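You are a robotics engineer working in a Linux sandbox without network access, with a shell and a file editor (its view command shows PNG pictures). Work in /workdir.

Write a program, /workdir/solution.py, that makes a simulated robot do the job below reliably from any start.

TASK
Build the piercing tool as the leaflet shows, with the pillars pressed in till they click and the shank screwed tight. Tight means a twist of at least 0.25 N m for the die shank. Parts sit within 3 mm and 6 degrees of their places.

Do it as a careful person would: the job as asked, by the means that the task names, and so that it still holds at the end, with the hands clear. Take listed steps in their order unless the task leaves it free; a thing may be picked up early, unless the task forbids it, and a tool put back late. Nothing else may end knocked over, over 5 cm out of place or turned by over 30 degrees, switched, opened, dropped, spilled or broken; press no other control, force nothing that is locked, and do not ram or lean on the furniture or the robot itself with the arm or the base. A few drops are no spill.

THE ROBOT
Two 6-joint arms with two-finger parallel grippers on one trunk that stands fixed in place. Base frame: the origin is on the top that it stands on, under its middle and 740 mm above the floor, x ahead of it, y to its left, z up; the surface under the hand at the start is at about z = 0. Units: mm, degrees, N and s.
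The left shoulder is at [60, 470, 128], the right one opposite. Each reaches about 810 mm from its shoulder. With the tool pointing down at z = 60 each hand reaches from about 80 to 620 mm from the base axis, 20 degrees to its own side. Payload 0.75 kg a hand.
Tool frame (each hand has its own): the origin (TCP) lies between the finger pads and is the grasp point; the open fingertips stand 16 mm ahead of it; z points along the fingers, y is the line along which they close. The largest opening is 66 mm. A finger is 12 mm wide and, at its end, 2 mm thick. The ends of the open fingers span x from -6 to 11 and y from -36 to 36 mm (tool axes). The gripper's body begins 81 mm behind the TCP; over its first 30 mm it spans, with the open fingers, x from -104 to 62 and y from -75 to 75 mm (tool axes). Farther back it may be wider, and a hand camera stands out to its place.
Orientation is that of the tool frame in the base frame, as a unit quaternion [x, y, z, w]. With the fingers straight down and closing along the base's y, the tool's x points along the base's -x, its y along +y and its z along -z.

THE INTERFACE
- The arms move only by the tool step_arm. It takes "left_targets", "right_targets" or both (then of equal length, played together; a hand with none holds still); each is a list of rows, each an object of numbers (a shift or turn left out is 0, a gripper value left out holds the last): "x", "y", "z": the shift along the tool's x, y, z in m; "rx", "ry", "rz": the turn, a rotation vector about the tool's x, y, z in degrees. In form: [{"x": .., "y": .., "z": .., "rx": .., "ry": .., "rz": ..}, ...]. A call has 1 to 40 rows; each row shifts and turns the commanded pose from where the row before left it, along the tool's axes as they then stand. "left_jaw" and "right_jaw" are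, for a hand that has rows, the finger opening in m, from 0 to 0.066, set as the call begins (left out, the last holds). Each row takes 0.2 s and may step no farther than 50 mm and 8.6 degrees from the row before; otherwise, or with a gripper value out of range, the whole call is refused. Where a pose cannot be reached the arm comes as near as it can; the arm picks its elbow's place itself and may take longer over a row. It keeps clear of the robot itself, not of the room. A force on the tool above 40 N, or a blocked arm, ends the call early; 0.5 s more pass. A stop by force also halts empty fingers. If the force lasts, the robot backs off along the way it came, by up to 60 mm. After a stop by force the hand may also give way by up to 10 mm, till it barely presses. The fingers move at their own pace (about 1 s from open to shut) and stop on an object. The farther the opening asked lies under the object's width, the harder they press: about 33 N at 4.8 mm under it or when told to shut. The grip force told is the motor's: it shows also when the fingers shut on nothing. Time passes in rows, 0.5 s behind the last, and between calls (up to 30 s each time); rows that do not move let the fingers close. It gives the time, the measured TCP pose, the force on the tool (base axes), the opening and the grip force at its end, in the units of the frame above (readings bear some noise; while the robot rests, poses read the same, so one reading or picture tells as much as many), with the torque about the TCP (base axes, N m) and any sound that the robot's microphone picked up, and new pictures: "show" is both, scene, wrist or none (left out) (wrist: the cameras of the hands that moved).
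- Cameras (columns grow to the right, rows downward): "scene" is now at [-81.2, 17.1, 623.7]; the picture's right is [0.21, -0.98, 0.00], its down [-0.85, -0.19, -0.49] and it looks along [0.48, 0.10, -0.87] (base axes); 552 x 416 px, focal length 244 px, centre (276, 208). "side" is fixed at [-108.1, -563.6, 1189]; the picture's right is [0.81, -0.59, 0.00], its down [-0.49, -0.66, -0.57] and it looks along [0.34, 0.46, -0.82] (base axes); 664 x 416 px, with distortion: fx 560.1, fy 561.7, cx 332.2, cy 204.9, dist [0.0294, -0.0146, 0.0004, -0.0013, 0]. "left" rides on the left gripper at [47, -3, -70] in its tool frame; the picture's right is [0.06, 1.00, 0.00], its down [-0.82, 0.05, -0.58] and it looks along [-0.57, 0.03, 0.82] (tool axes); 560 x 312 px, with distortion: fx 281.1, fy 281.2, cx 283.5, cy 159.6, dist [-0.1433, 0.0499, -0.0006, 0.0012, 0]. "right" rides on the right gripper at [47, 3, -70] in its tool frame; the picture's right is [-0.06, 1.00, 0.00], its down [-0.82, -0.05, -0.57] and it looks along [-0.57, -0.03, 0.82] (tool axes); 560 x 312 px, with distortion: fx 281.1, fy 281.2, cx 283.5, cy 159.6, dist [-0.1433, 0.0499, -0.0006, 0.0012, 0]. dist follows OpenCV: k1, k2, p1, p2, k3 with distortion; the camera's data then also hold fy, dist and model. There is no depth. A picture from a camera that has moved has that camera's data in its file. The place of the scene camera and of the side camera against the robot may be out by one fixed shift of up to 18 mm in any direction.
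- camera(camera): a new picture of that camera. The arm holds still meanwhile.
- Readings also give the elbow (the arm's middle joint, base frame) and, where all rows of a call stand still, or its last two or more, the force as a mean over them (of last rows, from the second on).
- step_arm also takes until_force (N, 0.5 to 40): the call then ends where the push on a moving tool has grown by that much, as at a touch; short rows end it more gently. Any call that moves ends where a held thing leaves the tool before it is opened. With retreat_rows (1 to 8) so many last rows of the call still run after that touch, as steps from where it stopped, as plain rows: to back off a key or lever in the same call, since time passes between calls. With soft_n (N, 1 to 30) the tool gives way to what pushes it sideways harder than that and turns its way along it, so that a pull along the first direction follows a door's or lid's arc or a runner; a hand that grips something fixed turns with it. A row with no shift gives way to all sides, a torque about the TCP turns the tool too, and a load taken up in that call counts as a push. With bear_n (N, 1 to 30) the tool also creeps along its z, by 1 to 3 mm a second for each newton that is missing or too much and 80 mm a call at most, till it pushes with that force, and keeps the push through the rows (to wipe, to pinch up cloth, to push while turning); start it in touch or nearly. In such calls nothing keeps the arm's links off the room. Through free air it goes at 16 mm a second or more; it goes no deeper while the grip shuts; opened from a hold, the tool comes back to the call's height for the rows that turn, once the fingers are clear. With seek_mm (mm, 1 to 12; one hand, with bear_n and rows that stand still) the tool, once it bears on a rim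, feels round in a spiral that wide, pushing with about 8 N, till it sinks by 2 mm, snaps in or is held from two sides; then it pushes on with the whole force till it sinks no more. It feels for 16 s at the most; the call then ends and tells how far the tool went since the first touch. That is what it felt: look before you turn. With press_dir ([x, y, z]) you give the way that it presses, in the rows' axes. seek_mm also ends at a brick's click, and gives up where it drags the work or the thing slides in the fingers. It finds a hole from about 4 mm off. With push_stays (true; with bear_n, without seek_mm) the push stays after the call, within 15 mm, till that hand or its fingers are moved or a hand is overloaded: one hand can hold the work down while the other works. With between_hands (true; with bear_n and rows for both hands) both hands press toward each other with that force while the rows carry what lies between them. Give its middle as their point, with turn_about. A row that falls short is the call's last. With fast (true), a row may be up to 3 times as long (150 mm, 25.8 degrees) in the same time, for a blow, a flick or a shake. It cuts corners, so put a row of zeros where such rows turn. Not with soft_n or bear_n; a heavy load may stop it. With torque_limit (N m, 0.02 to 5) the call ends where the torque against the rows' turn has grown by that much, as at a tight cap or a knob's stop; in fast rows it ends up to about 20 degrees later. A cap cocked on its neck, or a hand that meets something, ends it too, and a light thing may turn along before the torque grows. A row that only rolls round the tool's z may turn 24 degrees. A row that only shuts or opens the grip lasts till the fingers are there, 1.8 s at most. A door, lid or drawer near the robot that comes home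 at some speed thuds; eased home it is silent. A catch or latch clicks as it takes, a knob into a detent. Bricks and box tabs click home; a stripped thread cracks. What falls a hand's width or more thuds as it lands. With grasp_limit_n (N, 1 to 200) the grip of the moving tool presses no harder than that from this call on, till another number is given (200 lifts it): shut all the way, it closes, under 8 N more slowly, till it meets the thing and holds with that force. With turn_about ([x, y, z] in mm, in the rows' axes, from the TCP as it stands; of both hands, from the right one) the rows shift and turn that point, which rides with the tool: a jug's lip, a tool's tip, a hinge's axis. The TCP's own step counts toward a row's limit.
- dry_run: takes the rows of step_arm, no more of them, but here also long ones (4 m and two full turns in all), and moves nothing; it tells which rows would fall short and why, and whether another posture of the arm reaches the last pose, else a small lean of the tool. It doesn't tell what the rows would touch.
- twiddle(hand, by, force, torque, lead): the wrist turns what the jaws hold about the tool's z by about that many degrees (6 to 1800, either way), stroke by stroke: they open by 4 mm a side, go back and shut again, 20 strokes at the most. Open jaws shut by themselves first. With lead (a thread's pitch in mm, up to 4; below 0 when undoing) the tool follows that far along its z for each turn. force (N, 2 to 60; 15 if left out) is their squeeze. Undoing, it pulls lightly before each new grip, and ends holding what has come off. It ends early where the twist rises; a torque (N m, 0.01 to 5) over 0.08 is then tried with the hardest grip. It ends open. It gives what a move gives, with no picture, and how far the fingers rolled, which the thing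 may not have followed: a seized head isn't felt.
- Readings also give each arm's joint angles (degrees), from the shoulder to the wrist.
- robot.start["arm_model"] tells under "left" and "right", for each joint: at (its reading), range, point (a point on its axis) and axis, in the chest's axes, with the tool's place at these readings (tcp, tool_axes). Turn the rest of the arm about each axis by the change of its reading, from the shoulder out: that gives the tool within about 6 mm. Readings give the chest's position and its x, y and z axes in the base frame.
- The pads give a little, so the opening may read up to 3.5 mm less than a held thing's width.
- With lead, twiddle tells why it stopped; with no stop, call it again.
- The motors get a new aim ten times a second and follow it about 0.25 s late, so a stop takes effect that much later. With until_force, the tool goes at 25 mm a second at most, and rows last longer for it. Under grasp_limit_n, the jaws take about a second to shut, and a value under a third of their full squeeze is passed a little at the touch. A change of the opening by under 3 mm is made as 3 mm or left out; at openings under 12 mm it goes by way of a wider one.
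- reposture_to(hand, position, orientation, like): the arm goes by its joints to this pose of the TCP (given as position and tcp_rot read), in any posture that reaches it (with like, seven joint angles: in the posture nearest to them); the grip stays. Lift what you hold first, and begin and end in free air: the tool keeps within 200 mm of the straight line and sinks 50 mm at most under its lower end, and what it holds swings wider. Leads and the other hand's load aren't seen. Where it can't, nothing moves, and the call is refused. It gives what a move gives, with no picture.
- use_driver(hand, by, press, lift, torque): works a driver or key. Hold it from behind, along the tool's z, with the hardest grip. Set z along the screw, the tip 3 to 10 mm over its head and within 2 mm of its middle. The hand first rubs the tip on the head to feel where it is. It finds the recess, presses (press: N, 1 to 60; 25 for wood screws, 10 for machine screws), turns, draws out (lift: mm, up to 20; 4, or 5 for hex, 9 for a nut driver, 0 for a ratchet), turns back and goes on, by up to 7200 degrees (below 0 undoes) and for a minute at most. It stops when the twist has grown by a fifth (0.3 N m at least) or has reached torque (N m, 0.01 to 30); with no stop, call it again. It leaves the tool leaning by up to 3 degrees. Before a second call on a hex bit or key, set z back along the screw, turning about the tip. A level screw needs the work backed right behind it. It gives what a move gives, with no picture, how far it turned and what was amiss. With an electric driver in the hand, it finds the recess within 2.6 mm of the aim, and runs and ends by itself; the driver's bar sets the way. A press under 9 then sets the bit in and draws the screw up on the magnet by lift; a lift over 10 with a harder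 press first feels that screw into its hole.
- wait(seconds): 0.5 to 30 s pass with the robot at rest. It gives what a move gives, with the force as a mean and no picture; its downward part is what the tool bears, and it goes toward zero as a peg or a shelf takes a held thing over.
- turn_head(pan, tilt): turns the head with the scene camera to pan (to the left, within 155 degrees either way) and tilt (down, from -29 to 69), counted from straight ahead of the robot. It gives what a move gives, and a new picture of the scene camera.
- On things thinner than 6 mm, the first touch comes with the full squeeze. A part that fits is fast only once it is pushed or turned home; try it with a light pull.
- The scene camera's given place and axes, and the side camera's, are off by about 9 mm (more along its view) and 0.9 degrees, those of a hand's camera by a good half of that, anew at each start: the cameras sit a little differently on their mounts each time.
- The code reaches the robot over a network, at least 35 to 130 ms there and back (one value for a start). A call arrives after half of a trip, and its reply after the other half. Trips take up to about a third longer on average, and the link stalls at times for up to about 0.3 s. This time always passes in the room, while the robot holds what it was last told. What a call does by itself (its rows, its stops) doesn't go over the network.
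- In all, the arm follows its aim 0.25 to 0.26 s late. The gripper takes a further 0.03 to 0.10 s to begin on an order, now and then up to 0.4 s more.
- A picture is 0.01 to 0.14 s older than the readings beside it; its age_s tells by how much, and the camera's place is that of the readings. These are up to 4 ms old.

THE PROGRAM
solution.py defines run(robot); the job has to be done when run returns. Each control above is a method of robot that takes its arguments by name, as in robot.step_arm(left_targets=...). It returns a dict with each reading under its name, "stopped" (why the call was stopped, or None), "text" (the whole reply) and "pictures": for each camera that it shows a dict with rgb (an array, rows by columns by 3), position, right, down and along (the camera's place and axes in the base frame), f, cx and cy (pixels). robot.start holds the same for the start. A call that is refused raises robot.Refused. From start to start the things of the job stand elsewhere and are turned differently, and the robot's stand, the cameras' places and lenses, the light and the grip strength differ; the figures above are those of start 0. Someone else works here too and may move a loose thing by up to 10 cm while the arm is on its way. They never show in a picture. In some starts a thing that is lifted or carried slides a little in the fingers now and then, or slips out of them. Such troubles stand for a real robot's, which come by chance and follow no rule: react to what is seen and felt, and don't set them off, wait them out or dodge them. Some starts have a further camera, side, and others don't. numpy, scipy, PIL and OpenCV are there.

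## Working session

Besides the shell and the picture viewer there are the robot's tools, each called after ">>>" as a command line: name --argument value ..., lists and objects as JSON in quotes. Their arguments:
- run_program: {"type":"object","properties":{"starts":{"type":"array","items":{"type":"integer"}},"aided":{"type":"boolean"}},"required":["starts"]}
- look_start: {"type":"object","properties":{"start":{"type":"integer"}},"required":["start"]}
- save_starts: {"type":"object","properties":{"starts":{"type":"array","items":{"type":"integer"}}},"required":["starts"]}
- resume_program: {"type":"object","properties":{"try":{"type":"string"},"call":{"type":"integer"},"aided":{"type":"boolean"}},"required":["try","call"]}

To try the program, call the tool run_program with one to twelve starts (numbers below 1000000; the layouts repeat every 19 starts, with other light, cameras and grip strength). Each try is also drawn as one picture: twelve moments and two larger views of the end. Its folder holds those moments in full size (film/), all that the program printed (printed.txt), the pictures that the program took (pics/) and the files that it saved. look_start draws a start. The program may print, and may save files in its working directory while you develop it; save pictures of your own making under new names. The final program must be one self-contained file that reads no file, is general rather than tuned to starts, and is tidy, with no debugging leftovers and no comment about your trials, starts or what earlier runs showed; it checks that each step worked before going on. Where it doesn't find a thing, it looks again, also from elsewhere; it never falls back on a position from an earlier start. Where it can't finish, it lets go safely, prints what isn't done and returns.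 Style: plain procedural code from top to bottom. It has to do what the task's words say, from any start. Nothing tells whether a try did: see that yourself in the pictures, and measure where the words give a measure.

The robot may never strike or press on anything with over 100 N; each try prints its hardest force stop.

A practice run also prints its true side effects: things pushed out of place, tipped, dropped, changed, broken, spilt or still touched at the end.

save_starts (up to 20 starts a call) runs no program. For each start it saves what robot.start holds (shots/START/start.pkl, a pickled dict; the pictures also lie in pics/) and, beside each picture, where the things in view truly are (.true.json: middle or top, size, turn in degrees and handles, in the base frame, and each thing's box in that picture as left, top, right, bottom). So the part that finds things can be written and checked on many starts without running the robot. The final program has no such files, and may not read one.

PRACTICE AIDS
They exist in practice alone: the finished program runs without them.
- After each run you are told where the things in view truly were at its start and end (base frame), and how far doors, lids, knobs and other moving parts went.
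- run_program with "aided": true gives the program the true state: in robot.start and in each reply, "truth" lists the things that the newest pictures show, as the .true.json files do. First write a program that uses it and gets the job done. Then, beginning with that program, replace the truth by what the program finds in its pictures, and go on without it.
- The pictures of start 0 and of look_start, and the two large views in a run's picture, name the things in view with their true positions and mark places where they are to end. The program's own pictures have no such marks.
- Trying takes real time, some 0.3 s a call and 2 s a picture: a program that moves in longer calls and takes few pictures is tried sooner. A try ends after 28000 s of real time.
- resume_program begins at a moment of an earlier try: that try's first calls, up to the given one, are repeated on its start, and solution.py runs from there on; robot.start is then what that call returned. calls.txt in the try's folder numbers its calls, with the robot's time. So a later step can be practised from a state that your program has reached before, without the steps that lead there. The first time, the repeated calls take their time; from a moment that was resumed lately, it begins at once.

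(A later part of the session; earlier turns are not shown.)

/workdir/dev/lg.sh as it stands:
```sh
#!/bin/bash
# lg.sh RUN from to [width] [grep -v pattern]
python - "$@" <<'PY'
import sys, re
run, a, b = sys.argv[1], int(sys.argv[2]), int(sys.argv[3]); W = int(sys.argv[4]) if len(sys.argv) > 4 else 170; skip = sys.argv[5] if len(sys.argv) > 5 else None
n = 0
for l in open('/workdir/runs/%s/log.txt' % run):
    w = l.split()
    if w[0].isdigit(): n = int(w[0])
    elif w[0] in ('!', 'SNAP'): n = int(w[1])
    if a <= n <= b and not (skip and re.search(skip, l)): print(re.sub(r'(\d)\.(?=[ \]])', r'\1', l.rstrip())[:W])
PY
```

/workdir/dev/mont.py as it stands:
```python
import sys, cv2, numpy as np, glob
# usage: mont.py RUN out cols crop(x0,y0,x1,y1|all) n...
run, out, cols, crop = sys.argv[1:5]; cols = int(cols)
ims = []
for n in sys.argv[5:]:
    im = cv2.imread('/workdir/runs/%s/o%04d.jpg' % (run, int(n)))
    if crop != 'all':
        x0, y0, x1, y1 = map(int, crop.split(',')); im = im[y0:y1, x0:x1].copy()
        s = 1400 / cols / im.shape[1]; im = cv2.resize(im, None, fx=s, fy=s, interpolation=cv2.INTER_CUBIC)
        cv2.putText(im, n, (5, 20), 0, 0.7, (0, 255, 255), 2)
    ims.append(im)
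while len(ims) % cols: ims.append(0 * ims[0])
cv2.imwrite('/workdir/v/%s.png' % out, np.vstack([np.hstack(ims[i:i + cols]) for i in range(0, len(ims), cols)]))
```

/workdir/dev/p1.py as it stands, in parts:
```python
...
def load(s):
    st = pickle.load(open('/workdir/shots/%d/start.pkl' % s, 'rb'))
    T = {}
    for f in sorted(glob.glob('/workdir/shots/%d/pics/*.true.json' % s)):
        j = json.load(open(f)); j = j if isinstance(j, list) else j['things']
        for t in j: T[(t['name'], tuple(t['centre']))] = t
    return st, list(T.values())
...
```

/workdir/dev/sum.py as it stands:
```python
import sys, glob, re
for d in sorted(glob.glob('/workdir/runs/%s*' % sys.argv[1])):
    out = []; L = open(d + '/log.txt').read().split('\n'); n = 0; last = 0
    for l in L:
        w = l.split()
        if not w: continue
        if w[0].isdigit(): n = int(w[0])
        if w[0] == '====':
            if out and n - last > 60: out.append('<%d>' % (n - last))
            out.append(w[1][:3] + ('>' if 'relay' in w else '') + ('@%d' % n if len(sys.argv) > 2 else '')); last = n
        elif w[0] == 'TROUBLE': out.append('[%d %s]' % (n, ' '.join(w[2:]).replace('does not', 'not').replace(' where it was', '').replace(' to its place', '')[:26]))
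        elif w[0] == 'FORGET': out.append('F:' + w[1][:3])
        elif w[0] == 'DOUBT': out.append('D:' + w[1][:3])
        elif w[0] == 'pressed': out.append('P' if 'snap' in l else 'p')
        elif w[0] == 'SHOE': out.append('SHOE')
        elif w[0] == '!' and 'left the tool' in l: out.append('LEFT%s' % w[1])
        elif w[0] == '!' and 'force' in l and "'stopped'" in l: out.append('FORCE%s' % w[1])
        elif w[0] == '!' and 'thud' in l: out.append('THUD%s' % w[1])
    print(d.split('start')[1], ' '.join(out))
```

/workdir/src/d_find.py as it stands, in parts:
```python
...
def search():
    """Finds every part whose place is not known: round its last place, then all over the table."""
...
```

```bash
cd /workdir; cat > dev/q3.py <<'E'
import sys, pickle, glob, numpy as np
rows = []
for d in sorted(glob.glob('/workdir/runs/%s*' % sys.argv[1])):
    L = open(d + '/log.txt').read().split('\n')
    log = {e['n']: e for e in pickle.load(open(d + '/log.pkl', 'rb'))}
    n = 0; cur = None
    for l in L:
        w = l.split()
        if not w: continue
        if w[0].isdigit():
            n = int(w[0])
            if cur and 'push 0.0' in l and 'foot' in l:
                cur['hops'] += 1; cur.setdefault('q', log[n]['q']); cur.setdefault('n0', n)
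        if w[0] == '====': cur = dict(name=w[1], tilt=int(w[3]), cost=float(w[4]), hops=0, s=d[-3:]) if 'relay' not in w else None
        if cur and w[0] in ('threaded', 'TROUBLE'):
            if 'q' in cur: rows.append((cur['name'], cur['s'], cur['tilt'], cur['cost'], cur['q'][2], cur['hops'], n - cur['n0'], w[0] == 'TROUBLE'))
            cur = None
R = [r for r in rows if r[0] != 'plate']
for lo, hi in ((0, 28), (28, 35), (35, 42), (42, 50), (50, 60), (60, 75), (75, 150)):
    S = [r for r in R if lo <= r[4] < hi]
    if S: print(lo, hi, len(S), 'hops %.1f' % np.mean([r[5] for r in S]), 'calls %.0f' % np.mean([r[6] for r in S]), 'cost %.1f' % np.mean([r[3] for r in S]), 'fail', sum(r[7] for r in S))
for name in 'dowel block button bridge pillar spring bush plate punch shank'.split():
    S = [r for r in rows if r[0] == name]; print(name, len(S), 'hops', ' '.join(str(r[5]) + '!' * r[7] for r in S))
for r in rows:
    if r[5] > 4 or r[7]: print(r[:4], 'elbow %.0f' % r[4], r[5:])
E
python dev/q3.py 023
```

```text
0 28 7 hops 1.0 calls 5 cost 3.0 fail 1
28 35 19 hops 1.2 calls 5 cost 1.6 fail 0
35 42 24 hops 1.0 calls 4 cost 1.6 fail 0
42 50 30 hops 1.4 calls 7 cost 1.6 fail 1
50 60 13 hops 2.3 calls 16 cost 1.8 fail 1
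60 75 27 hops 1.6 calls 9 cost 1.6 fail 0
75 150 34 hops 1.0 calls 4 cost 1.6 fail 0
dowel 28 hops 1 1 1 1 1 1 1 1 1 1 1 1 1 1 1 1 1 1 1 1 1 10! 1 1 1 1 1 1
block 11 hops 1 1 1 1 1 1 1 1 1 1 1
button 22 hops 2 14! 1 1 1 1 1 4 4 14 1 1 1 1 1 3 1 1 1 1 1 2
bridge 10 hops 1 1 1 1 1 1 1 1 1 1
pillar 20 hops 1 1 1 1 1 1 1 1 1 1 1 1 1 1 1 1 1 1 1 1
spring 20 hops 1 1 1 1 1 1 1 1 1 1 1 1 1 1 1 1 1 1 1 1
bush 20 hops 1 1 1 1 1 1 1 1 1 1 1 1 1 1 1 1 1 1 1 1
plate 29 hops 2 1 1 1 1 1 1 1 1 1 1 1 1 1 1 1 1 1 1 3 1 12 1 1 1 1 1 1 1
punch 16 hops 1 1 1 1 1 1 1 1! 1 1 1 4 1 1 1 2
shank 7 hops 2 1 1 1 2 1 1
('button', '107', 16, 3.5) elbow 55 (14, 107, True)
('button', '111', 0, 2.2) elbow 68 (14, 103, False)
('punch', '111', 16, 4.0) elbow 21 (1, 5, True)
('dowel', '115', 0, 0.6) elbow 45 (10, 85, True)
('plate', '117', 0, 2.0) elbow 92 (12, 139, False)
```

```bash
cd /workdir; cat > dev/q4.py <<'E'
import sys, pickle, numpy as np
sys.path.insert(0, '/workdir')
run, a, b, name = sys.argv[1], int(sys.argv[2]), int(sys.argv[3]), sys.argv[4]
log = {e['n']: e for e in pickle.load(open('/workdir/runs/%s/log.pkl' % run, 'rb'))}
import re
out = []
for l in open('/workdir/runs/%s/log.txt' % run):
    w = l.split()
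    if w[0].isdigit() and a <= int(w[0]) <= b and 'push' in l and 'foot' in l:
        push = float(re.search(r'push (\S+)', l).group(1))
        if push < 0: continue
        foot = [float(x) for x in re.search(r'foot \[([^]]*)\]', l).group(1).split()]
        F = [float(x) for x in re.search(r'F \[([^]]*)\]', l).group(1).split()]
        T = [t for t in log[int(w[0])]['r']['truth'] if name in t['name']]
        t = max(T, key=lambda t: t['centre'][2])
        out.append(('\n%s (%.1f %.1f)' % (w[0], *foot[:2]) if push == 0 else '') + ' p%g:%.1f/z%d,t%d,y%d,F%d' % (push, foot[2], t['foot_top_z'][0], t['tilt'], t['yaw'], F[2]))
print(''.join(out))
E
python dev/q4.py 023_start107 180 298 button | cut -c1-200;  python dev/q4.py 023_start107 309 335 button; python dev/sum.py 023_start111 x | cut -c1-80; python dev/q4.py 023_start111 140 260 button | cut -c1-260
```

```text
191 (-14.5 -1.3) p0:40.5/z40,t2,y-19,F5 p1:40.6/z40,t1,y-19,F0
198 (-15.4 -0.4) p0:39.2/z39,t2,y25,F1 p1:39.0/z38,t2,y25,F9
205 (-14.4 -0.0) p0:39.2/z38,t1,y-19,F2 p1:39.2/z38,t1,y-19,F8
212 (-15.3 0.3) p0:39.4/z39,t2,y25,F1 p1:39.2/z38,t2,y25,F4
220 (-15.0 -0.8) p0:39.4/z38,t1,y-19,F5 p1:39.4/z38,t1,y-19,F6
228 (-14.6 0.8) p0:39.5/z39,t2,y25,F0 p1:39.0/z38,t2,y25,F5
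237 (-14.9 -0.7) p0:39.4/z38,t2,y-19,F6 p1:39.4/z38,t2,y-19,F7
244 (-14.2 -0.9) p0:39.6/z39,t2,y25,F1 p1:39.1/z38,t2,y25,F6 p1:39.1/z38,t2,y25,F3
253 (-14.1 -0.3) p0:40.5/z40,t1,y-19,F5 p1:40.4/z39,t2,y-19,F8
262 (-15.4 -0.6) p0:39.5/z38,t2,y25,F4 p1:39.4/z38,t1,y25,F6
269 (-14.9 0.1) p0:39.2/z38,t1,y-19,F5 p1:39.2/z38,t1,y-20,F9
277 (-15.2 0.9) p0:39.1/z38,t2,y25,F3 p1:39.0/z38,t2,y25,F4
286 (-16.1 -0.6) p0:39.2/z38,t2,y-20,F2 p1:39.1/z39,t1,y-20,F10
295 (-13.4 -0.3) p0:40.5/z40,t2,y25,F5 p1:40.3/z40,t3,y25,F10

327 (-15.0 0.3) p0:38.3/z38,t1,y-51,F1 p1:34.6/z34,t1,y-51,F6 p1:34.6/z34,t1,y-51,F5 p1:34.6/z34,t1,y-51,F5 p2.5:34.5/z34,t1,y-51,F8 p2.5:27.7/z27,t1,y-6,F0 p1:27.6/z27,t1,y-5,F1
111 dow@37 dow@77 blo@115 but@147 <132> but@279 bri@312 pil@345 P pil@392 P spr@
 p1:27.7/z0,t0,y179,F-2 p1:24.6/z0,t0,y179,F2
164 (13.7 -0.3) p0:41.0/z38,t2,y173,F7 p1:40.9/z38,t1,y173,F11
173 (14.0 -0.5) p0:42.5/z40,t2,y-142,F8 p1:42.5/z40,t2,y-142,F5
181 (14.4 0.1) p0:41.3/z38,t2,y173,F6 p1:41.2/z38,t1,y173,F9
188 (15.3 0.6) p0:40.9/z38,t2,y-142,F7 p1:40.7/z38,t2,y-142,F6
196 (14.5 -0.8) p0:42.2/z40,t2,y174,F6 p1:42.2/z40,t2,y174,F8
203 (13.8 0.6) p0:42.6/z40,t2,y-141,F11 p1:42.6/z40,t2,y-142,F10
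210 (13.4 0.5) p0:42.4/z40,t1,y173,F10 p1:42.4/z40,t1,y173,F10
218 (14.7 -0.0) p0:41.2/z38,t2,y-141,F8 p1:41.1/z38,t2,y-141,F10
227 (14.2 1.1) p0:41.1/z39,t1,y174,F7 p1:41.1/z39,t1,y174,F7
236 (13.2 0.9) p0:42.4/z40,t1,y-141,F9 p1:42.3/z40,t1,y-141,F8
243 (14.7 -0.9) p0:42.3/z40,t2,y174,F6 p1:42.3/z40,t2,y174,F4
251 (15.4 1.2) p0:40.8/z38,t3,y-141,F6 p1:40.8/z38,t3,y-141,F8
258 (13.6 0.1) p0:42.7/z40,t2,y174,F6 p1:42.7/z40,t2,y174,F4
```

```bash
cd /workdir; python - <<'E'
import pickle
log = {e['n']: e for e in pickle.load(open('/workdir/runs/023_start117/log.pkl', 'rb'))}
for n in (453, 461, 470, 531, 564, 584, 738, 739, 741, 743, 745, 746, 749, 751, 753, 755):
    print(n, [(t['name'].split()[1][:3], t['foot_top_z'][0]) for t in log[n]['r']['truth'] if t['name'] in ('pillar bush', 'punch plate', 'die spring')])
E
```

```text
453 [('pla', 113.0), ('spr', 24.0), ('bus', 64.0), ('spr', 24.0), ('bus', 64.0)]
461 [('pla', 86.0), ('spr', 24.0), ('bus', 64.0), ('spr', 24.0), ('bus', 64.0)]
470 [('pla', 88.0), ('spr', 24.0), ('bus', 64.0), ('spr', 24.0), ('bus', 64.0)]
531 [('pla', 95.0), ('spr', 24.0), ('bus', 64.0), ('spr', 24.0), ('bus', 76.0)]
564 [('pla', 94.0), ('spr', 24.0), ('bus', 64.0), ('spr', 24.0), ('bus', 76.0)]
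584 [('pla', 92.0), ('spr', 24.0), ('bus', 64.0), ('spr', 24.0), ('bus', 75.0)]
738 [('pla', 70.0), ('spr', 24.0), ('bus', 64.0), ('spr', 24.0), ('bus', 64.0)]
739 [('pla', 83.0), ('spr', 24.0), ('bus', 75.0), ('spr', 24.0), ('bus', 73.0)]
741 [('pla', 103.0), ('spr', 24.0), ('bus', 95.0), ('spr', 24.0), ('bus', 92.0)]
743 [('pla', 110.0), ('spr', 24.0), ('bus', 102.0), ('spr', 24.0), ('bus', 99.0)]
745 [('pla', 112.0), ('spr', 24.0), ('bus', 104.0), ('spr', 24.0), ('bus', 102.0)]
746 [('pla', 116.0), ('spr', 24.0), ('bus', 108.0), ('spr', 24.0), ('bus', 103.0)]
749 [('pla', 93.0), ('spr', 24.0), ('bus', 85.0), ('spr', 24.0), ('bus', 80.0)]
751 [('pla', 83.0), ('spr', 24.0), ('bus', 75.0), ('spr', 24.0), ('bus', 72.0)]
753 [('pla', 78.0), ('spr', 24.0), ('bus', 70.0), ('spr', 24.0), ('bus', 67.0)]
755 [('pla', 72.0), ('spr', 24.0), ('bus', 65.0), ('spr', 24.0), ('bus', 64.0)]
```

```bash
cd /workdir; for r in "110 152 168" "111 148 164"; do set -- $r; dev/lg.sh 023_start$1 $2 $3 250 | sed -E "s/(rack|shoe|plate|bridge|shank|spring|bush|dowel|pillar|punch):[^ ]+ ?//g; s/miss \[[^]]*\]//; s/(LOOK . )\[[^]]*\]/\1/" | cut -c1-130; done; python dev/mont.py 023_start111 m 3 300,100,560,330 $(ls runs/023_start111/o01[456]*.jpg | sed 's/.*o0*//; s/.jpg//' | awk '$1>=151 && $1<=166' | head -6)
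```

```text
152 l n21 [418 185 83]  F [0 0 1] w 55.7
153 LOOK l  button:0.69/1.1/0.2 button:0.76/0.4/1.0
154 l n4 [419 185 51]  F [1 0 1] w 29.6
155 LOOK l  button:0.66/1.1/0.3
156 l n4 [418 185 34]  F [2 2 1] w 29.6
157 LOOK l  button:0.61/1.1/0.8
158 l n3 [418 185 32]  F [-0 0 1] w 29.6
160 l n6 [419 184 48]  F [1 0 -3] w 14.8 push -1.0
161 LOOK l  err [352.6 -151.8 0.4] z 16 tilt 1/1.5 button:0.64/2.7/1.2
162 l n21  F [1 -0 1] w 14.8 foot [-15.6 0.3 57.7] err [-31.6 0.6 -0.3] z 58 tilt 1/0.1
163 LOOK l  err [-30.9 0.5 2] z 58 tilt 1/1.2 block:0.98/0.8/0.8 button:0.79/4.4/1.1 
164 l n5  F [-6 0 -2] w 14.8 foot [-16.6 0.5 48.6] err [-33.5 0.8 1.6] z 46 tilt 1/0.5
165 LOOK l  err [-33.5 0.9 1.6] z 46 tilt 1/0.6 block:0.98/0.7/0.5 button:0.71/0.8/0.2 
166 l n4  F [-1 0 1] w 14.8 foot [-15.6 1.4 41.8] err [-31.6 2.6 1.8] z 40 tilt 2/0.3
167 l n2  F [-7 -1 -1] w 14.8 foot [-16.8 0.2 43.6] err [-33.7 0.4 1.6] z 42 tilt 2/0.3
168 l n2  F [8 -0 -0] w 14.8 foot [-16.9 -0.4 45.3] err [-34.9 -1.1 2.3] z 43 tilt 1/0.5
148 l n21 [138 121 82]  F [0 0 1] w 55.7
149 LOOK l  button:0.84/0.7/0.2
150 l n4 [140 120 50]  F [0 -0 1] w 29.6
151 LOOK l  button:0.81/0.7/0.3
152 l n4 [141 120 37]  F [1 -0 2] w 29.6
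153 LOOK l  button:0.78/0.7/0.7
154 l n4 [138 120 31]  F [1 0 1] w 29.6
155 l n2 [140 120 30]  F [1 1 -0] w 29.6
157 l n6 [140 120 43]  F [-0 -1 -2] w 14.5 push -1.0
158 LOOK l  err [84.2 377.6 1.4] z 13 tilt 0/1.8 button:0.88/4.2/0.8
159 l n19  F [-0 -0 1] w 14.5 foot [15 0.7 53.5] err [29 1.2 1.5] z 52 tilt 1/0.2
160 LOOK l  err [29.9 1.1 2] z 51 tilt 2/0.4 block:0.92/0.7/1.5 button:0.79/0.7/0.6 
161 l n3  F [0 -0 1] w 14.5 foot [14 -0.6 47.9] err [28.2 -0.2 1.9] z 45 tilt 2/0.5
162 LOOK l  err [28.2 0.1 1.8] z 45 tilt 2/0.5 block:0.95/0.5/0.8 button:0.83/0.6/0.4 
163 l n3  F [0 1 1] w 14.5 foot [14.7 0.3 43.1] err [28.8 0.7 2.1] z 41 tilt 2/0.6
164 l n3  F [1 1 7] w 14.5 push 0.0 foot [13.7 -0.3 41] err [27.8 0.2 2] z 38 tilt 2/0.6
```

View /workdir/v/m.png

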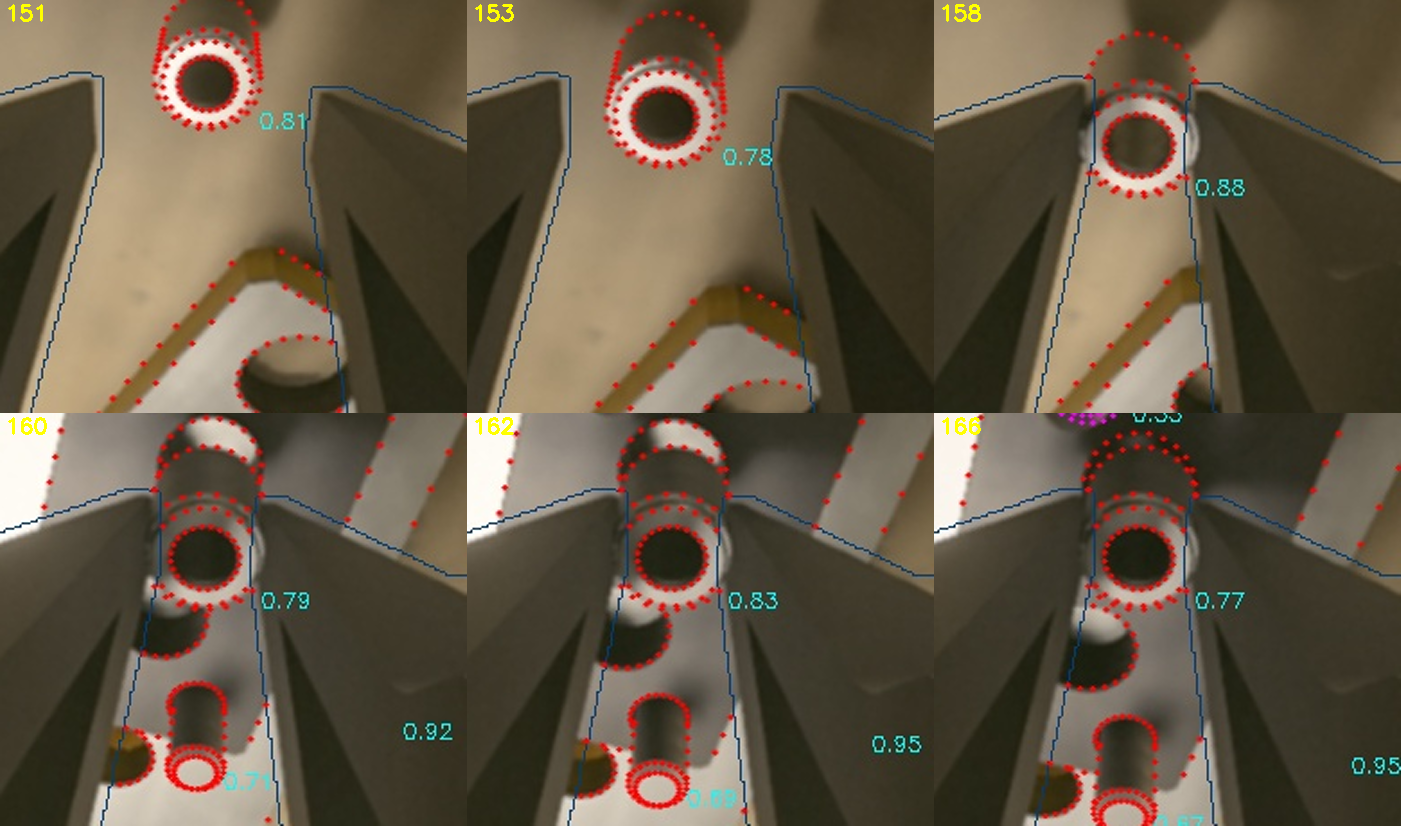

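```bash
cd /workdir; cat > dev/q5.py <<'E'
import sys, glob, re, numpy as np, collections
stat = collections.defaultdict(list)
for d in sorted(glob.glob('/workdir/runs/%s*' % sys.argv[1])):
    name = None; prev = None; touched = False; seq = []
    for l in open(d + '/log.txt'):
        w = l.split()
        if w[0] == '====': name = w[1]; prev = None; touched = False
        m = re.search(r'err \[([^]]*)\]', l)
        if 'push 0.0' in l and 'foot' in l and not touched:
            touched = True
            if m: stat[name].append((float(m.group(1).split()[2]), d[-3:], w[0]))
for k, v in stat.items():
    e = np.array([x[0] for x in v]); print(k, len(e), 'mean %.1f sd %.1f' % (e.mean(), e.std()), [x for x in v if abs(x[0]) > 1.25])
E
python dev/q5.py 023; python dev/q5.py 021 | cut -c1-200
```

```text
dowel 28 mean 0.3 sd 1.3 [(-5.5, '113', '220'), (2.6, '113', '387')]
block 11 mean 0.1 sd 0.3 []
button 22 mean 0.4 sd 0.6 [(1.6, '110', '169'), (2.0, '111', '164'), (1.5, '112', '186')]
bridge 10 mean -0.2 sd 0.4 []
pillar 10 mean 1.2 sd 1.0 [(1.9, '107', '394'), (2.2, '109', '419'), (2.7, '111', '364'), (1.9, '112', '287'), (2.3, '118', '407')]
spring 20 mean 1.0 sd 0.5 [(2.0, '108', '413'), (1.4, '109', '553'), (1.6, '110', '457'), (1.4, '111', '497'), (1.5, '112', '441'), (1.6, '116', '406'), (1.4, '117', '325'), (1.5, '117', '361')]
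bush 20 mean 0.5 sd 0.4 [(1.4, '112', '482')]
plate 29 mean 0.3 sd 0.4 []
punch 16 mean 0.1 sd 0.8 [(-2.5, '114', '824')]
shank 7 mean 0.8 sd 0.3 [(1.4, '109', '944')]
```

```bash
cd /workdir; python dev/sum.py 023_start115 x;  dev/lg.sh 023_start115 56 135 250 | sed -E "s/(rack|plate|bridge|shank|spring|bush|block|button|pillar|punch):[^ ]+ ?//g; s/miss \[[^]]*\]//; s/(LOOK . )\[[^]]*\]/\1/; s/ w [0-9.]+//" | cut -c1-130 | head -75
```

```text
115 dow@37 p [90 dowel not sit] dow@92 [94 dowel not show] D:dow F:dow dow@118 [223 right hand cannot reach] D:dow <119> dow@237 [239 dowel not show] D:dow dow@250 [252 dowel not show] D:dow dow@263 [265 dowel not show] D:dow F:dow [289 hand can take the dowel]
56 r n2  F [0 -1 0] push 1.0 foot [-32.3 -12.1 21.1] err [-63.6 -24.2 0.1] z 21 tilt 1/0.4
57 r n2  F [1 -1 0] push 1.0 foot [-32.4 -12.2 17.5] err [-63.8 -24.3 0.5] z 17 tilt 0/0.3
58 LOOK r  err [-63.8 -24.2 0.3] z 17 tilt 0/0.6 shoe:0.75/0.8/0.4 dowel:0.69/1.1/0.4
threaded
59 r n3  F [4 -0 1] push 1.0 foot [-32.5 -12.2 11.1] err [-63.9 -24.3 0.1] z 11 tilt 0/0.5
60 r n2  F [6 -0 2] push 1.0 foot [-32.3 -12.1 10.2] err [-63.7 -24.1 0.2] z 10 tilt 0/0.3
62 r n6 [367 -29 87]  F [-1 -0 -2]
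63 r n18 [373 -85 82]  F [4 -0 0]
64 LOOK r  shoe:0.97/1.8/0.9 dowel:0.54/4.0/3.1
65 r n30 [309 -42 78]  F [1 0 1]
66 LOOK r  shoe:0.92/1.7/1.0 dowel:0.52/2.2/2.7
seat dowel [0.19 0.06 1.93] err [-63.6 -23.8 -8.1] z 10 tilt 0/0.7
67 r n15 [364 -26 87]  F [-5 0 -1]
68 LOOK r  shoe:0.73/1.5/0.9 dowel:0.36/0.8/0.4
69 r n5 [365 -26 75]  F [1 0 6]
70 r n2 [365 -26 75]  F [2 0 9]
71 r n3 [365 -25 76]  F [3 1 7]
72 r n3 [366 -26 76]  F [0 1 9]
73 r n3 [365 -26 76]  F [-5 0 4]
74 r n4 [364 -26 76]  F [-5 -1 4] push 1.0
75 r n4 [364 -26 76]  F [-1 0 12] push 5.0
76 r n4 [364 -27 75]  F [0 0 17] push 10.0
77 r n4 [363 -27 75]  F [-2 -1 19] push 14.0
79 r n5 [365 -27 92]  F [-2 -0 -1]
pressed []
80 r n12 [372 -87 70]  F [5 0 -0]
81 LOOK r  shoe:0.96/1.4/0.8 dowel:0.65/10.4/2.9
82 r n28 [307 -39 97]  F [-2 -0 -0]
83 LOOK r  shoe:0.96/1.4/1.2 dowel:0.38/1.2/0.9
84 r n13 [330 -77 98]  F [3 0 -0]
85 LOOK r  shoe:0.95/1.1/0.4 dowel:0.37/0.9/1.0
86 r n22 [410 -61 98]  F [-5 0 -1]
87 LOOK r  shoe:0.95/1.4/0.8 dowel:0.36/0.9/0.7
89 r n50 [315 3 98]  F [6 -0 0]
90 LOOK r  shoe:0.94/1.5/0.8 dowel:0.32/1.2/0.1 dowel:0.86/0.3/0.2
seat dowel [-0.1 -0.22 25.73] err [-63.2 -23.7 15.7] z 10 tilt 0/1.3
TROUBLE the dowel does not sit
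92 r n7 [312 5 135]  F [-4 1 -1]
SNAP 92 dowel
==== dowel right 0 0.3 t 227.7
93 r n23 [362 -24 136]  F [7 0 1]
94 LOOK r  shoe:0.96/1.1/0.9 dowel:0.34/1.0/0.8
TROUBLE the dowel does not show where it was
96 r n7 [362 -25 180]  F [-6 -1 -2]
SNAP 96 dowel
DOUBT dowel
97 r n14 [373 -84 97]  F [5 1 -0]
98 LOOK r  shoe:0.97/1.2/0.7 dowel:0.27/0.6/0.6
99 r n24 [306 -39 103]  F [-3 -0 -1]
100 LOOK r  shoe:0.99/1.3/0.8 dowel:0.34/1.1/0.5
101 r n13 [331 -76 99]  F [3 0 -0]
102 LOOK r  shoe:0.99/1.1/0.5 dowel:0.33/0.9/0.9
103 r n22 [409 -61 100]  F [-6 0 -1]
104 LOOK r  shoe:0.95/1.2/0.6 dowel:0.33/0.9/0.9
106 r n50 [317 2 103]  F [5 -0 1]
107 LOOK r  shoe:0.95/1.4/0.9 dowel:0.32/1.2/0.2 dowel:0.94/0.3/0.3
FORGET dowel [363 -30 26] [([359.0, -30.0, 35.0], [10.0, 60.0], 0, -58.0), ([423.0, -173.0, 31.0], [6.0, 56.0], 0, -90.0)]
108 r n22 [318 -431 256]  F [2 1 1]
109 l n15 [340 130 199]  F [-4 -0 -1]
110 LOOK l  shoe:0.97/1.1/0.6 
111 l n15 [320 431 260]  F [2 -0 1]
112 r n15 [341 -130 199]  F [-5 -0 -2]
113 LOOK r  shoe:0.95/1.1/0.2 
114 r n11 [211 -170 199]  F [3 -1 1]
115 LOOK r  shoe:0.96/1.2/0.6 
FIND dowel 3 34 None
116 r n16 [320 -429 260]  F [2 0 1]
117 l n21 [516 56 119]  F [-6 0 -1]
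118 LOOK l 
FIND dowel 1 34 [594 41]
==== dowel right 0 0.6 t 312.7
119 l n21 [319 431 260]  F [2 -0 1]
120 r n16 [431 -173 117]  F [-4 -0 -0]
121 LOOK r  dowel:0.79/0.5/0.5
122 r n4 [430 -173 84]  F [1 0 1]
```

```bash
cd /workdir; F='s/(rack|plate|bridge|shank|spring|bush|button|pillar|punch|dowel):[^ ]+ ?//g; s/miss \[[^]]*\]//; s/(LOOK . )\[[^]]*\]/\1/'; dev/lg.sh 023_start109 104 156 250 | sed -E "$F" | cut -c1-120 | grep -v LOOK; grep -m1 -n "FIND shoe" runs/023_start109/log.txt; echo; dev/lg.sh 023_start113 548 580 250 | sed -E 's/(rack|plate|bridge|shank|spring|bush|shoe|pillar|punch|dowel|block):[^ ]+ ?//g; s/miss \[[^]]*\]//; s/(LOOK . )\[[^]]*\]/\1/' | cut -c1-170
```

```text
104 l n5 [197 231 19]  F [1 0 1] w 66.0
106 l n6 [197 231 32]  F [0 1 -6] w 49.7 push -1.0
109 l n41 [69 117 32]  F [0 0 -3] w 49.7
111 l n6 [69 117 22]  F [-0 -1 -3] w 49.7
112 l n3 [69 116 19]  F [1 -0 2] w 49.7 push 0.0
114 l n5 [70 117 44]  F [0 0 -2] w 59.6
SNAP 115 block
==== block right 8 2.4 t 265.4
116 l n27 [320 431 261]  F [0 -0 -1] w 59.6
117 r n32 [69 113 77]  F [1 -0 1] w 66.0
119 r n4 [69 118 46]  F [1 0 1] w 66.0
121 r n5 [70 121 27]  F [1 0 1] w 66.0
123 r n5 [70 120 18]  F [0 -1 1] w 66.0
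124 r n2 [70 121 20]  F [-6 0 -0] w 66.0
126 r n6 [69 123 31]  F [0 -0 -6] w 49.7 push -1.0
127 r n2 [70 124 31]  F [8 -1 -5] w 49.7 push -1.0
128 r n10 [69 126 35]  F [6 0 -6] w 49.7 push -2.0
TROUBLE the right hand has no free way
130 r n4 [69 128 48]  F [-8 0 -4] w 49.7 push -1.0
132 r n3 [71 122 31]  F [7 0 -5] w 49.7
134 r n5 [70 122 23]  F [-1 -1 -4] w 49.7
135 r n3 [70 122 21]  F [1 -0 -3] w 49.7 push 0.0
136 r n2 [70 122 21]  F [-0 -0 0] w 49.7 push 0.5
137 r n2 [70 122 21]  F [-2 0 3] w 49.7 push 1.0
139 r n5 [70 118 44]  F [0 -0 -2] w 58.7
142 r n6 [71 113 84]  F [1 -1 -2] w 65.8
SNAP 142 block
==== block right 8 2.4 t 316.5
143 r n3 [69 114 78]  F [1 -0 1] w 65.8
145 r n4 [69 118 47]  F [0 0 1] w 65.8
147 r n5 [69 120 27]  F [1 -0 1] w 65.8
149 r n5 [70 121 19]  F [-6 -0 0] w 65.8
151 r n6 [70 124 31]  F [1 -0 -5] w 49.7 push -1.0
TROUBLE the right hand has no free way
153 r n4 [70 126 40]  F [1 0 -7] w 49.7 push -1.0
155 r n12 [72 124 33]  F [-2 -0 -4] w 49.7
37:FIND shoe 16 1 [128. -178.]

549 l n6 [132 58 46]  F [-1 -0 -2] w 14.7 push -1.0
550 LOOK l  err [194.2 419.8 -0.2] z 16 tilt 0/1.1 button:0.77/2.4/1.6
! 551 step_arm {'stopped': 'stopped in row 8 (left hand): the held thing left the tool; the commanded pose is now the measured one'}
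552 l n22 [137 54 130]  F [3 -0 1] w 0.0
TROUBLE the left arm was stopped on its way
553 l n4 [134 53 136]  F [-3 1 -1] w 0.0 push -1.0
FORGET button [133 56 105] [([66.0, 91.0, 8.0], [0.0, 16.0], 90, -118.0), ([367.0, 40.0, 35.0], [24.0, 46.0], 0, -103.0)]
555 l n7 [134 52 172]  F [-1 1 -2] w 8.1
SNAP 555 button
556 l n8 [210 170 198]  F [3 -0 1] w 66.0
557 LOOK l  button:0.84/0.2/0.3 
558 l n7 [130 240 200]  F [2 0 1] w 66.0
559 LOOK l  button:0.72/0.2/0.1 
560 l n19 [319 431 259]  F [-0 -0 -2] w 66.0
561 r n16 [211 -170 198]  F [-3 -0 -1] w 65.8
562 LOOK r  
FIND button 3 14 None
563 r n20 [58 -115 65]  F [1 0 2] w 65.8
564 LOOK r 
565 r n37 [-5 -124 52]  F [0 -0 1] w 65.8
566 LOOK r  
FIND button 2 24 [117 274]
==== button left 0 2.8 t 1194.3
567 r n34 [318 -428 260]  F [-0 0 -1] w 65.8
568 l n23 [117 271 81]  F [0 0 1] w 55.9
569 LOOK l  button:0.05/14.2/1.4
TROUBLE the button does not show where it was
571 l n7 [118 270 121]  F [-0 -0 -2] w 63.9
SNAP 571 button
DOUBT button
! 572 step_arm {'left hand out of reach, approached as far as the arm can': "row 21 (row 21: the arm would meet the robot's body; short by 5.0 mm and 0.0 degrees)"}
573 l n22 [46 313 83]  F [-1 1 -2] w 63.9
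TROUBLE the left arm was stopped on its way
575 l n7 [40 315 123]  F [-0 0 -2] w 63.9
SNAP 575 button
DOUBT button
! 576 step_arm {'left hand out of reach, approached as far as the arm can': "row 5 (row 5: the arm would meet the robot's body; short by 4.0 mm and 0.0 degrees)"}
577 l n6 [46 311 80]  F [-1 0 -0] w 63.9
TROUBLE the left arm was stopped on its way
579 l n7 [41 312 119]  F [-0 1 -2] w 63.9
SNAP 579 button
DOUBT button
! 580 step_arm {'left hand out of reach, approached as far as the arm can': "row 4 (row 4: the arm would meet the robot's body; short by 4.0 mm and 0.0 degrees)"}
```

```bash
cd /workdir; grep -h "^seat plate" runs/023_start11[028]/log.txt | cut -c1-80; ls runs/023_start113/pics | grep -E "^5(4[0-9]|5[0-9]|6[0-9]).*png" | tr '\n' ' '; ls runs/023_start111/pics | grep -E "^1(4[0-9]|5[0-9]).*png" | tr '\n' ' '
```

```text
seat plate [0.14 0.33 69.41] err [1.2 0.2 0.4] z 69 tilt 0/0.4 yaw 0.0/-0.1
seat plate [0.19 0.07 69.35] err [0.2 -0.1 0.4] z 69 tilt 0/0.7 yaw 0.0/0.1
seat plate [0.12 0.06 69.4] err [1.2 -0.1 0.4] z 69 tilt 0/0.6 yaw 0.0/0.3
541_left.png 543_left.png 545_left.png 550_left.png 552_left.png 554_left.png 560_left.png 567_left.png 569_left.png 140_right.png 143_right.png 147_left.png 149_left.png 151_left.png 156_left.png 159_left.png 
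```

```bash
cd /workdir; python - <<'E'
import cv2, numpy as np
def g(p, box, s):
    a = cv2.imread('/workdir/runs/' + p)[box[1]:box[3], box[0]:box[2]]
    a = (255 * (a / 255.) ** 0.7).astype(np.uint8)
    return cv2.resize(a, None, fx=s, fy=s, interpolation=cv2.INTER_CUBIC)
top = np.hstack([g('023_start111/pics/149_left.png', (235, 50, 335, 150), 5), g('023_start111/pics/151_left.png', (235, 60, 335, 160), 5), g('023_start111/pics/156_left.png', (235, 80, 335, 180), 5)])
bot = np.hstack([g('023_start113/pics/552_left.png', (0, 0, 560, 312), 750 / 560), g('023_start113/pics/554_left.png', (0, 0, 560, 312), 750 / 560)])
cv2.imwrite('v/m.png', np.vstack([top, bot]))
E
```

```text
(no output)
```

View /workdir/v/m.png

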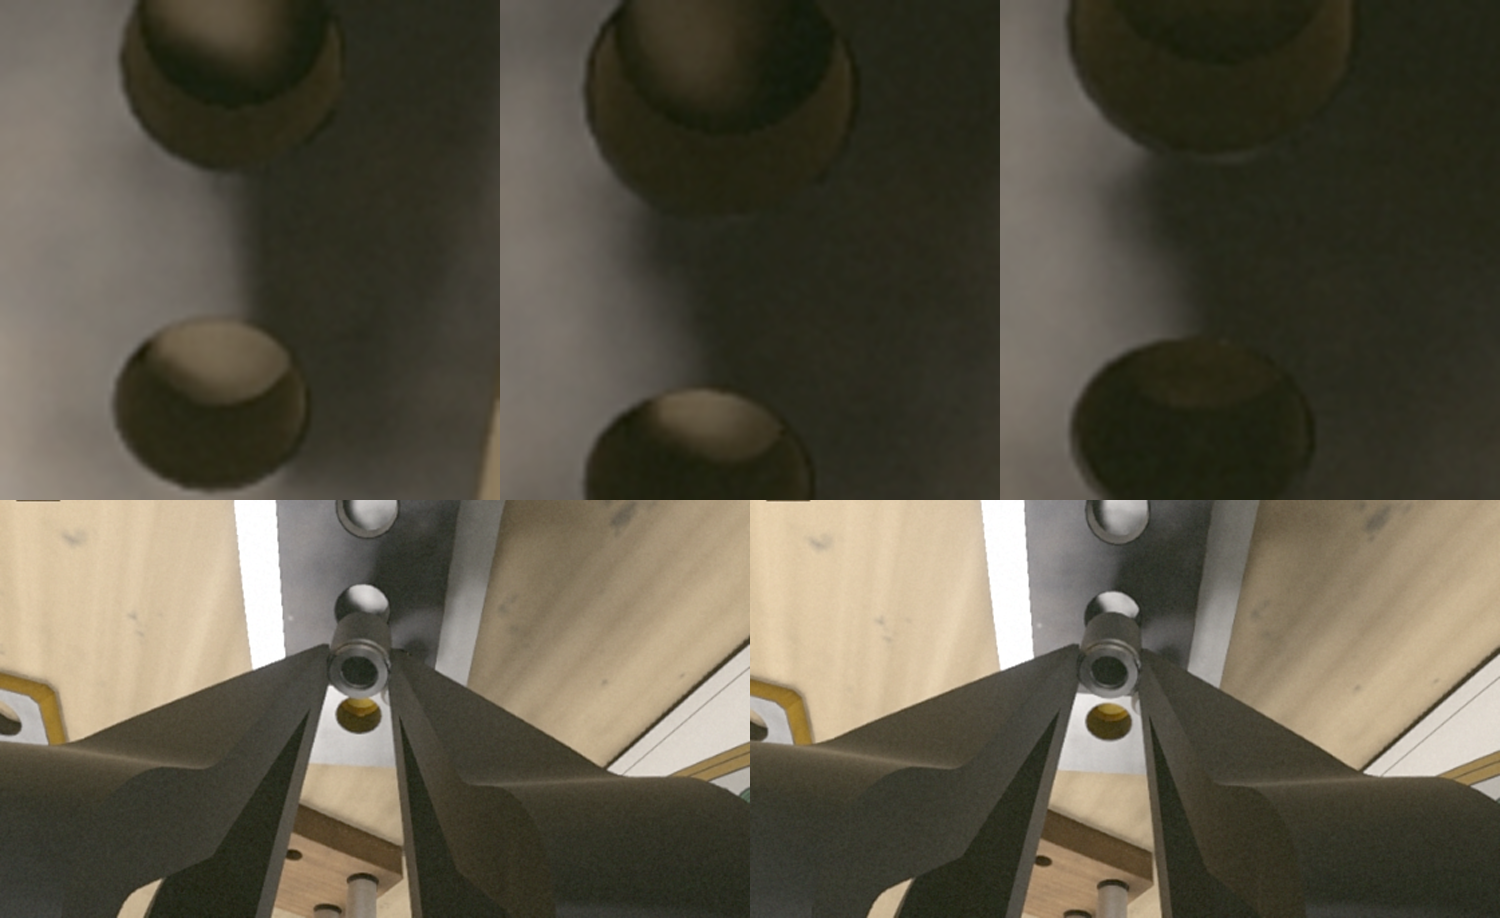

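```bash
cd /workdir; cat > dev/pic.py <<'E'
import glob, re, cv2, numpy as np
def pic_path(run, n):
    O = sorted(int(re.search(r'o(\d+)', p.split('/')[-1]).group(1)) for p in glob.glob('/workdir/runs/%s/o*.jpg' % run))
    P = sorted((p for p in glob.glob('/workdir/runs/%s/pics/*.png' % run) if int(p.split('/')[-1].split('_')[0]) > 0), key=lambda p: int(p.split('/')[-1].split('_')[0]))
    assert len(O) == len(P), (len(O), len(P))
    return P[O.index(n)]
def g(run, n, box=(0, 0, 560, 312), s=1.0):
    a = cv2.imread(pic_path(run, n))[box[1]:box[3], box[0]:box[2]]
    a = (255 * (a / 255.) ** 0.7).astype(np.uint8)
    return cv2.resize(a, None, fx=s, fy=s, interpolation=cv2.INTER_CUBIC)
E
python - <<'E'
import sys; sys.path.insert(0, '/workdir/dev')
from pic import *
r = '023_start111'
top = np.hstack([g(r, 151, (225, 50, 325, 150), 5), g(r, 153, (225, 60, 325, 160), 5), g(r, 158, (225, 70, 325, 170), 5)])
r = '023_start113'
bot = np.hstack([g(r, 557, s=750 / 560), g(r, 559, s=750 / 560)])
cv2.imwrite('/workdir/v/m.png', np.vstack([top, bot]))
E
```

```text
(no output)
```

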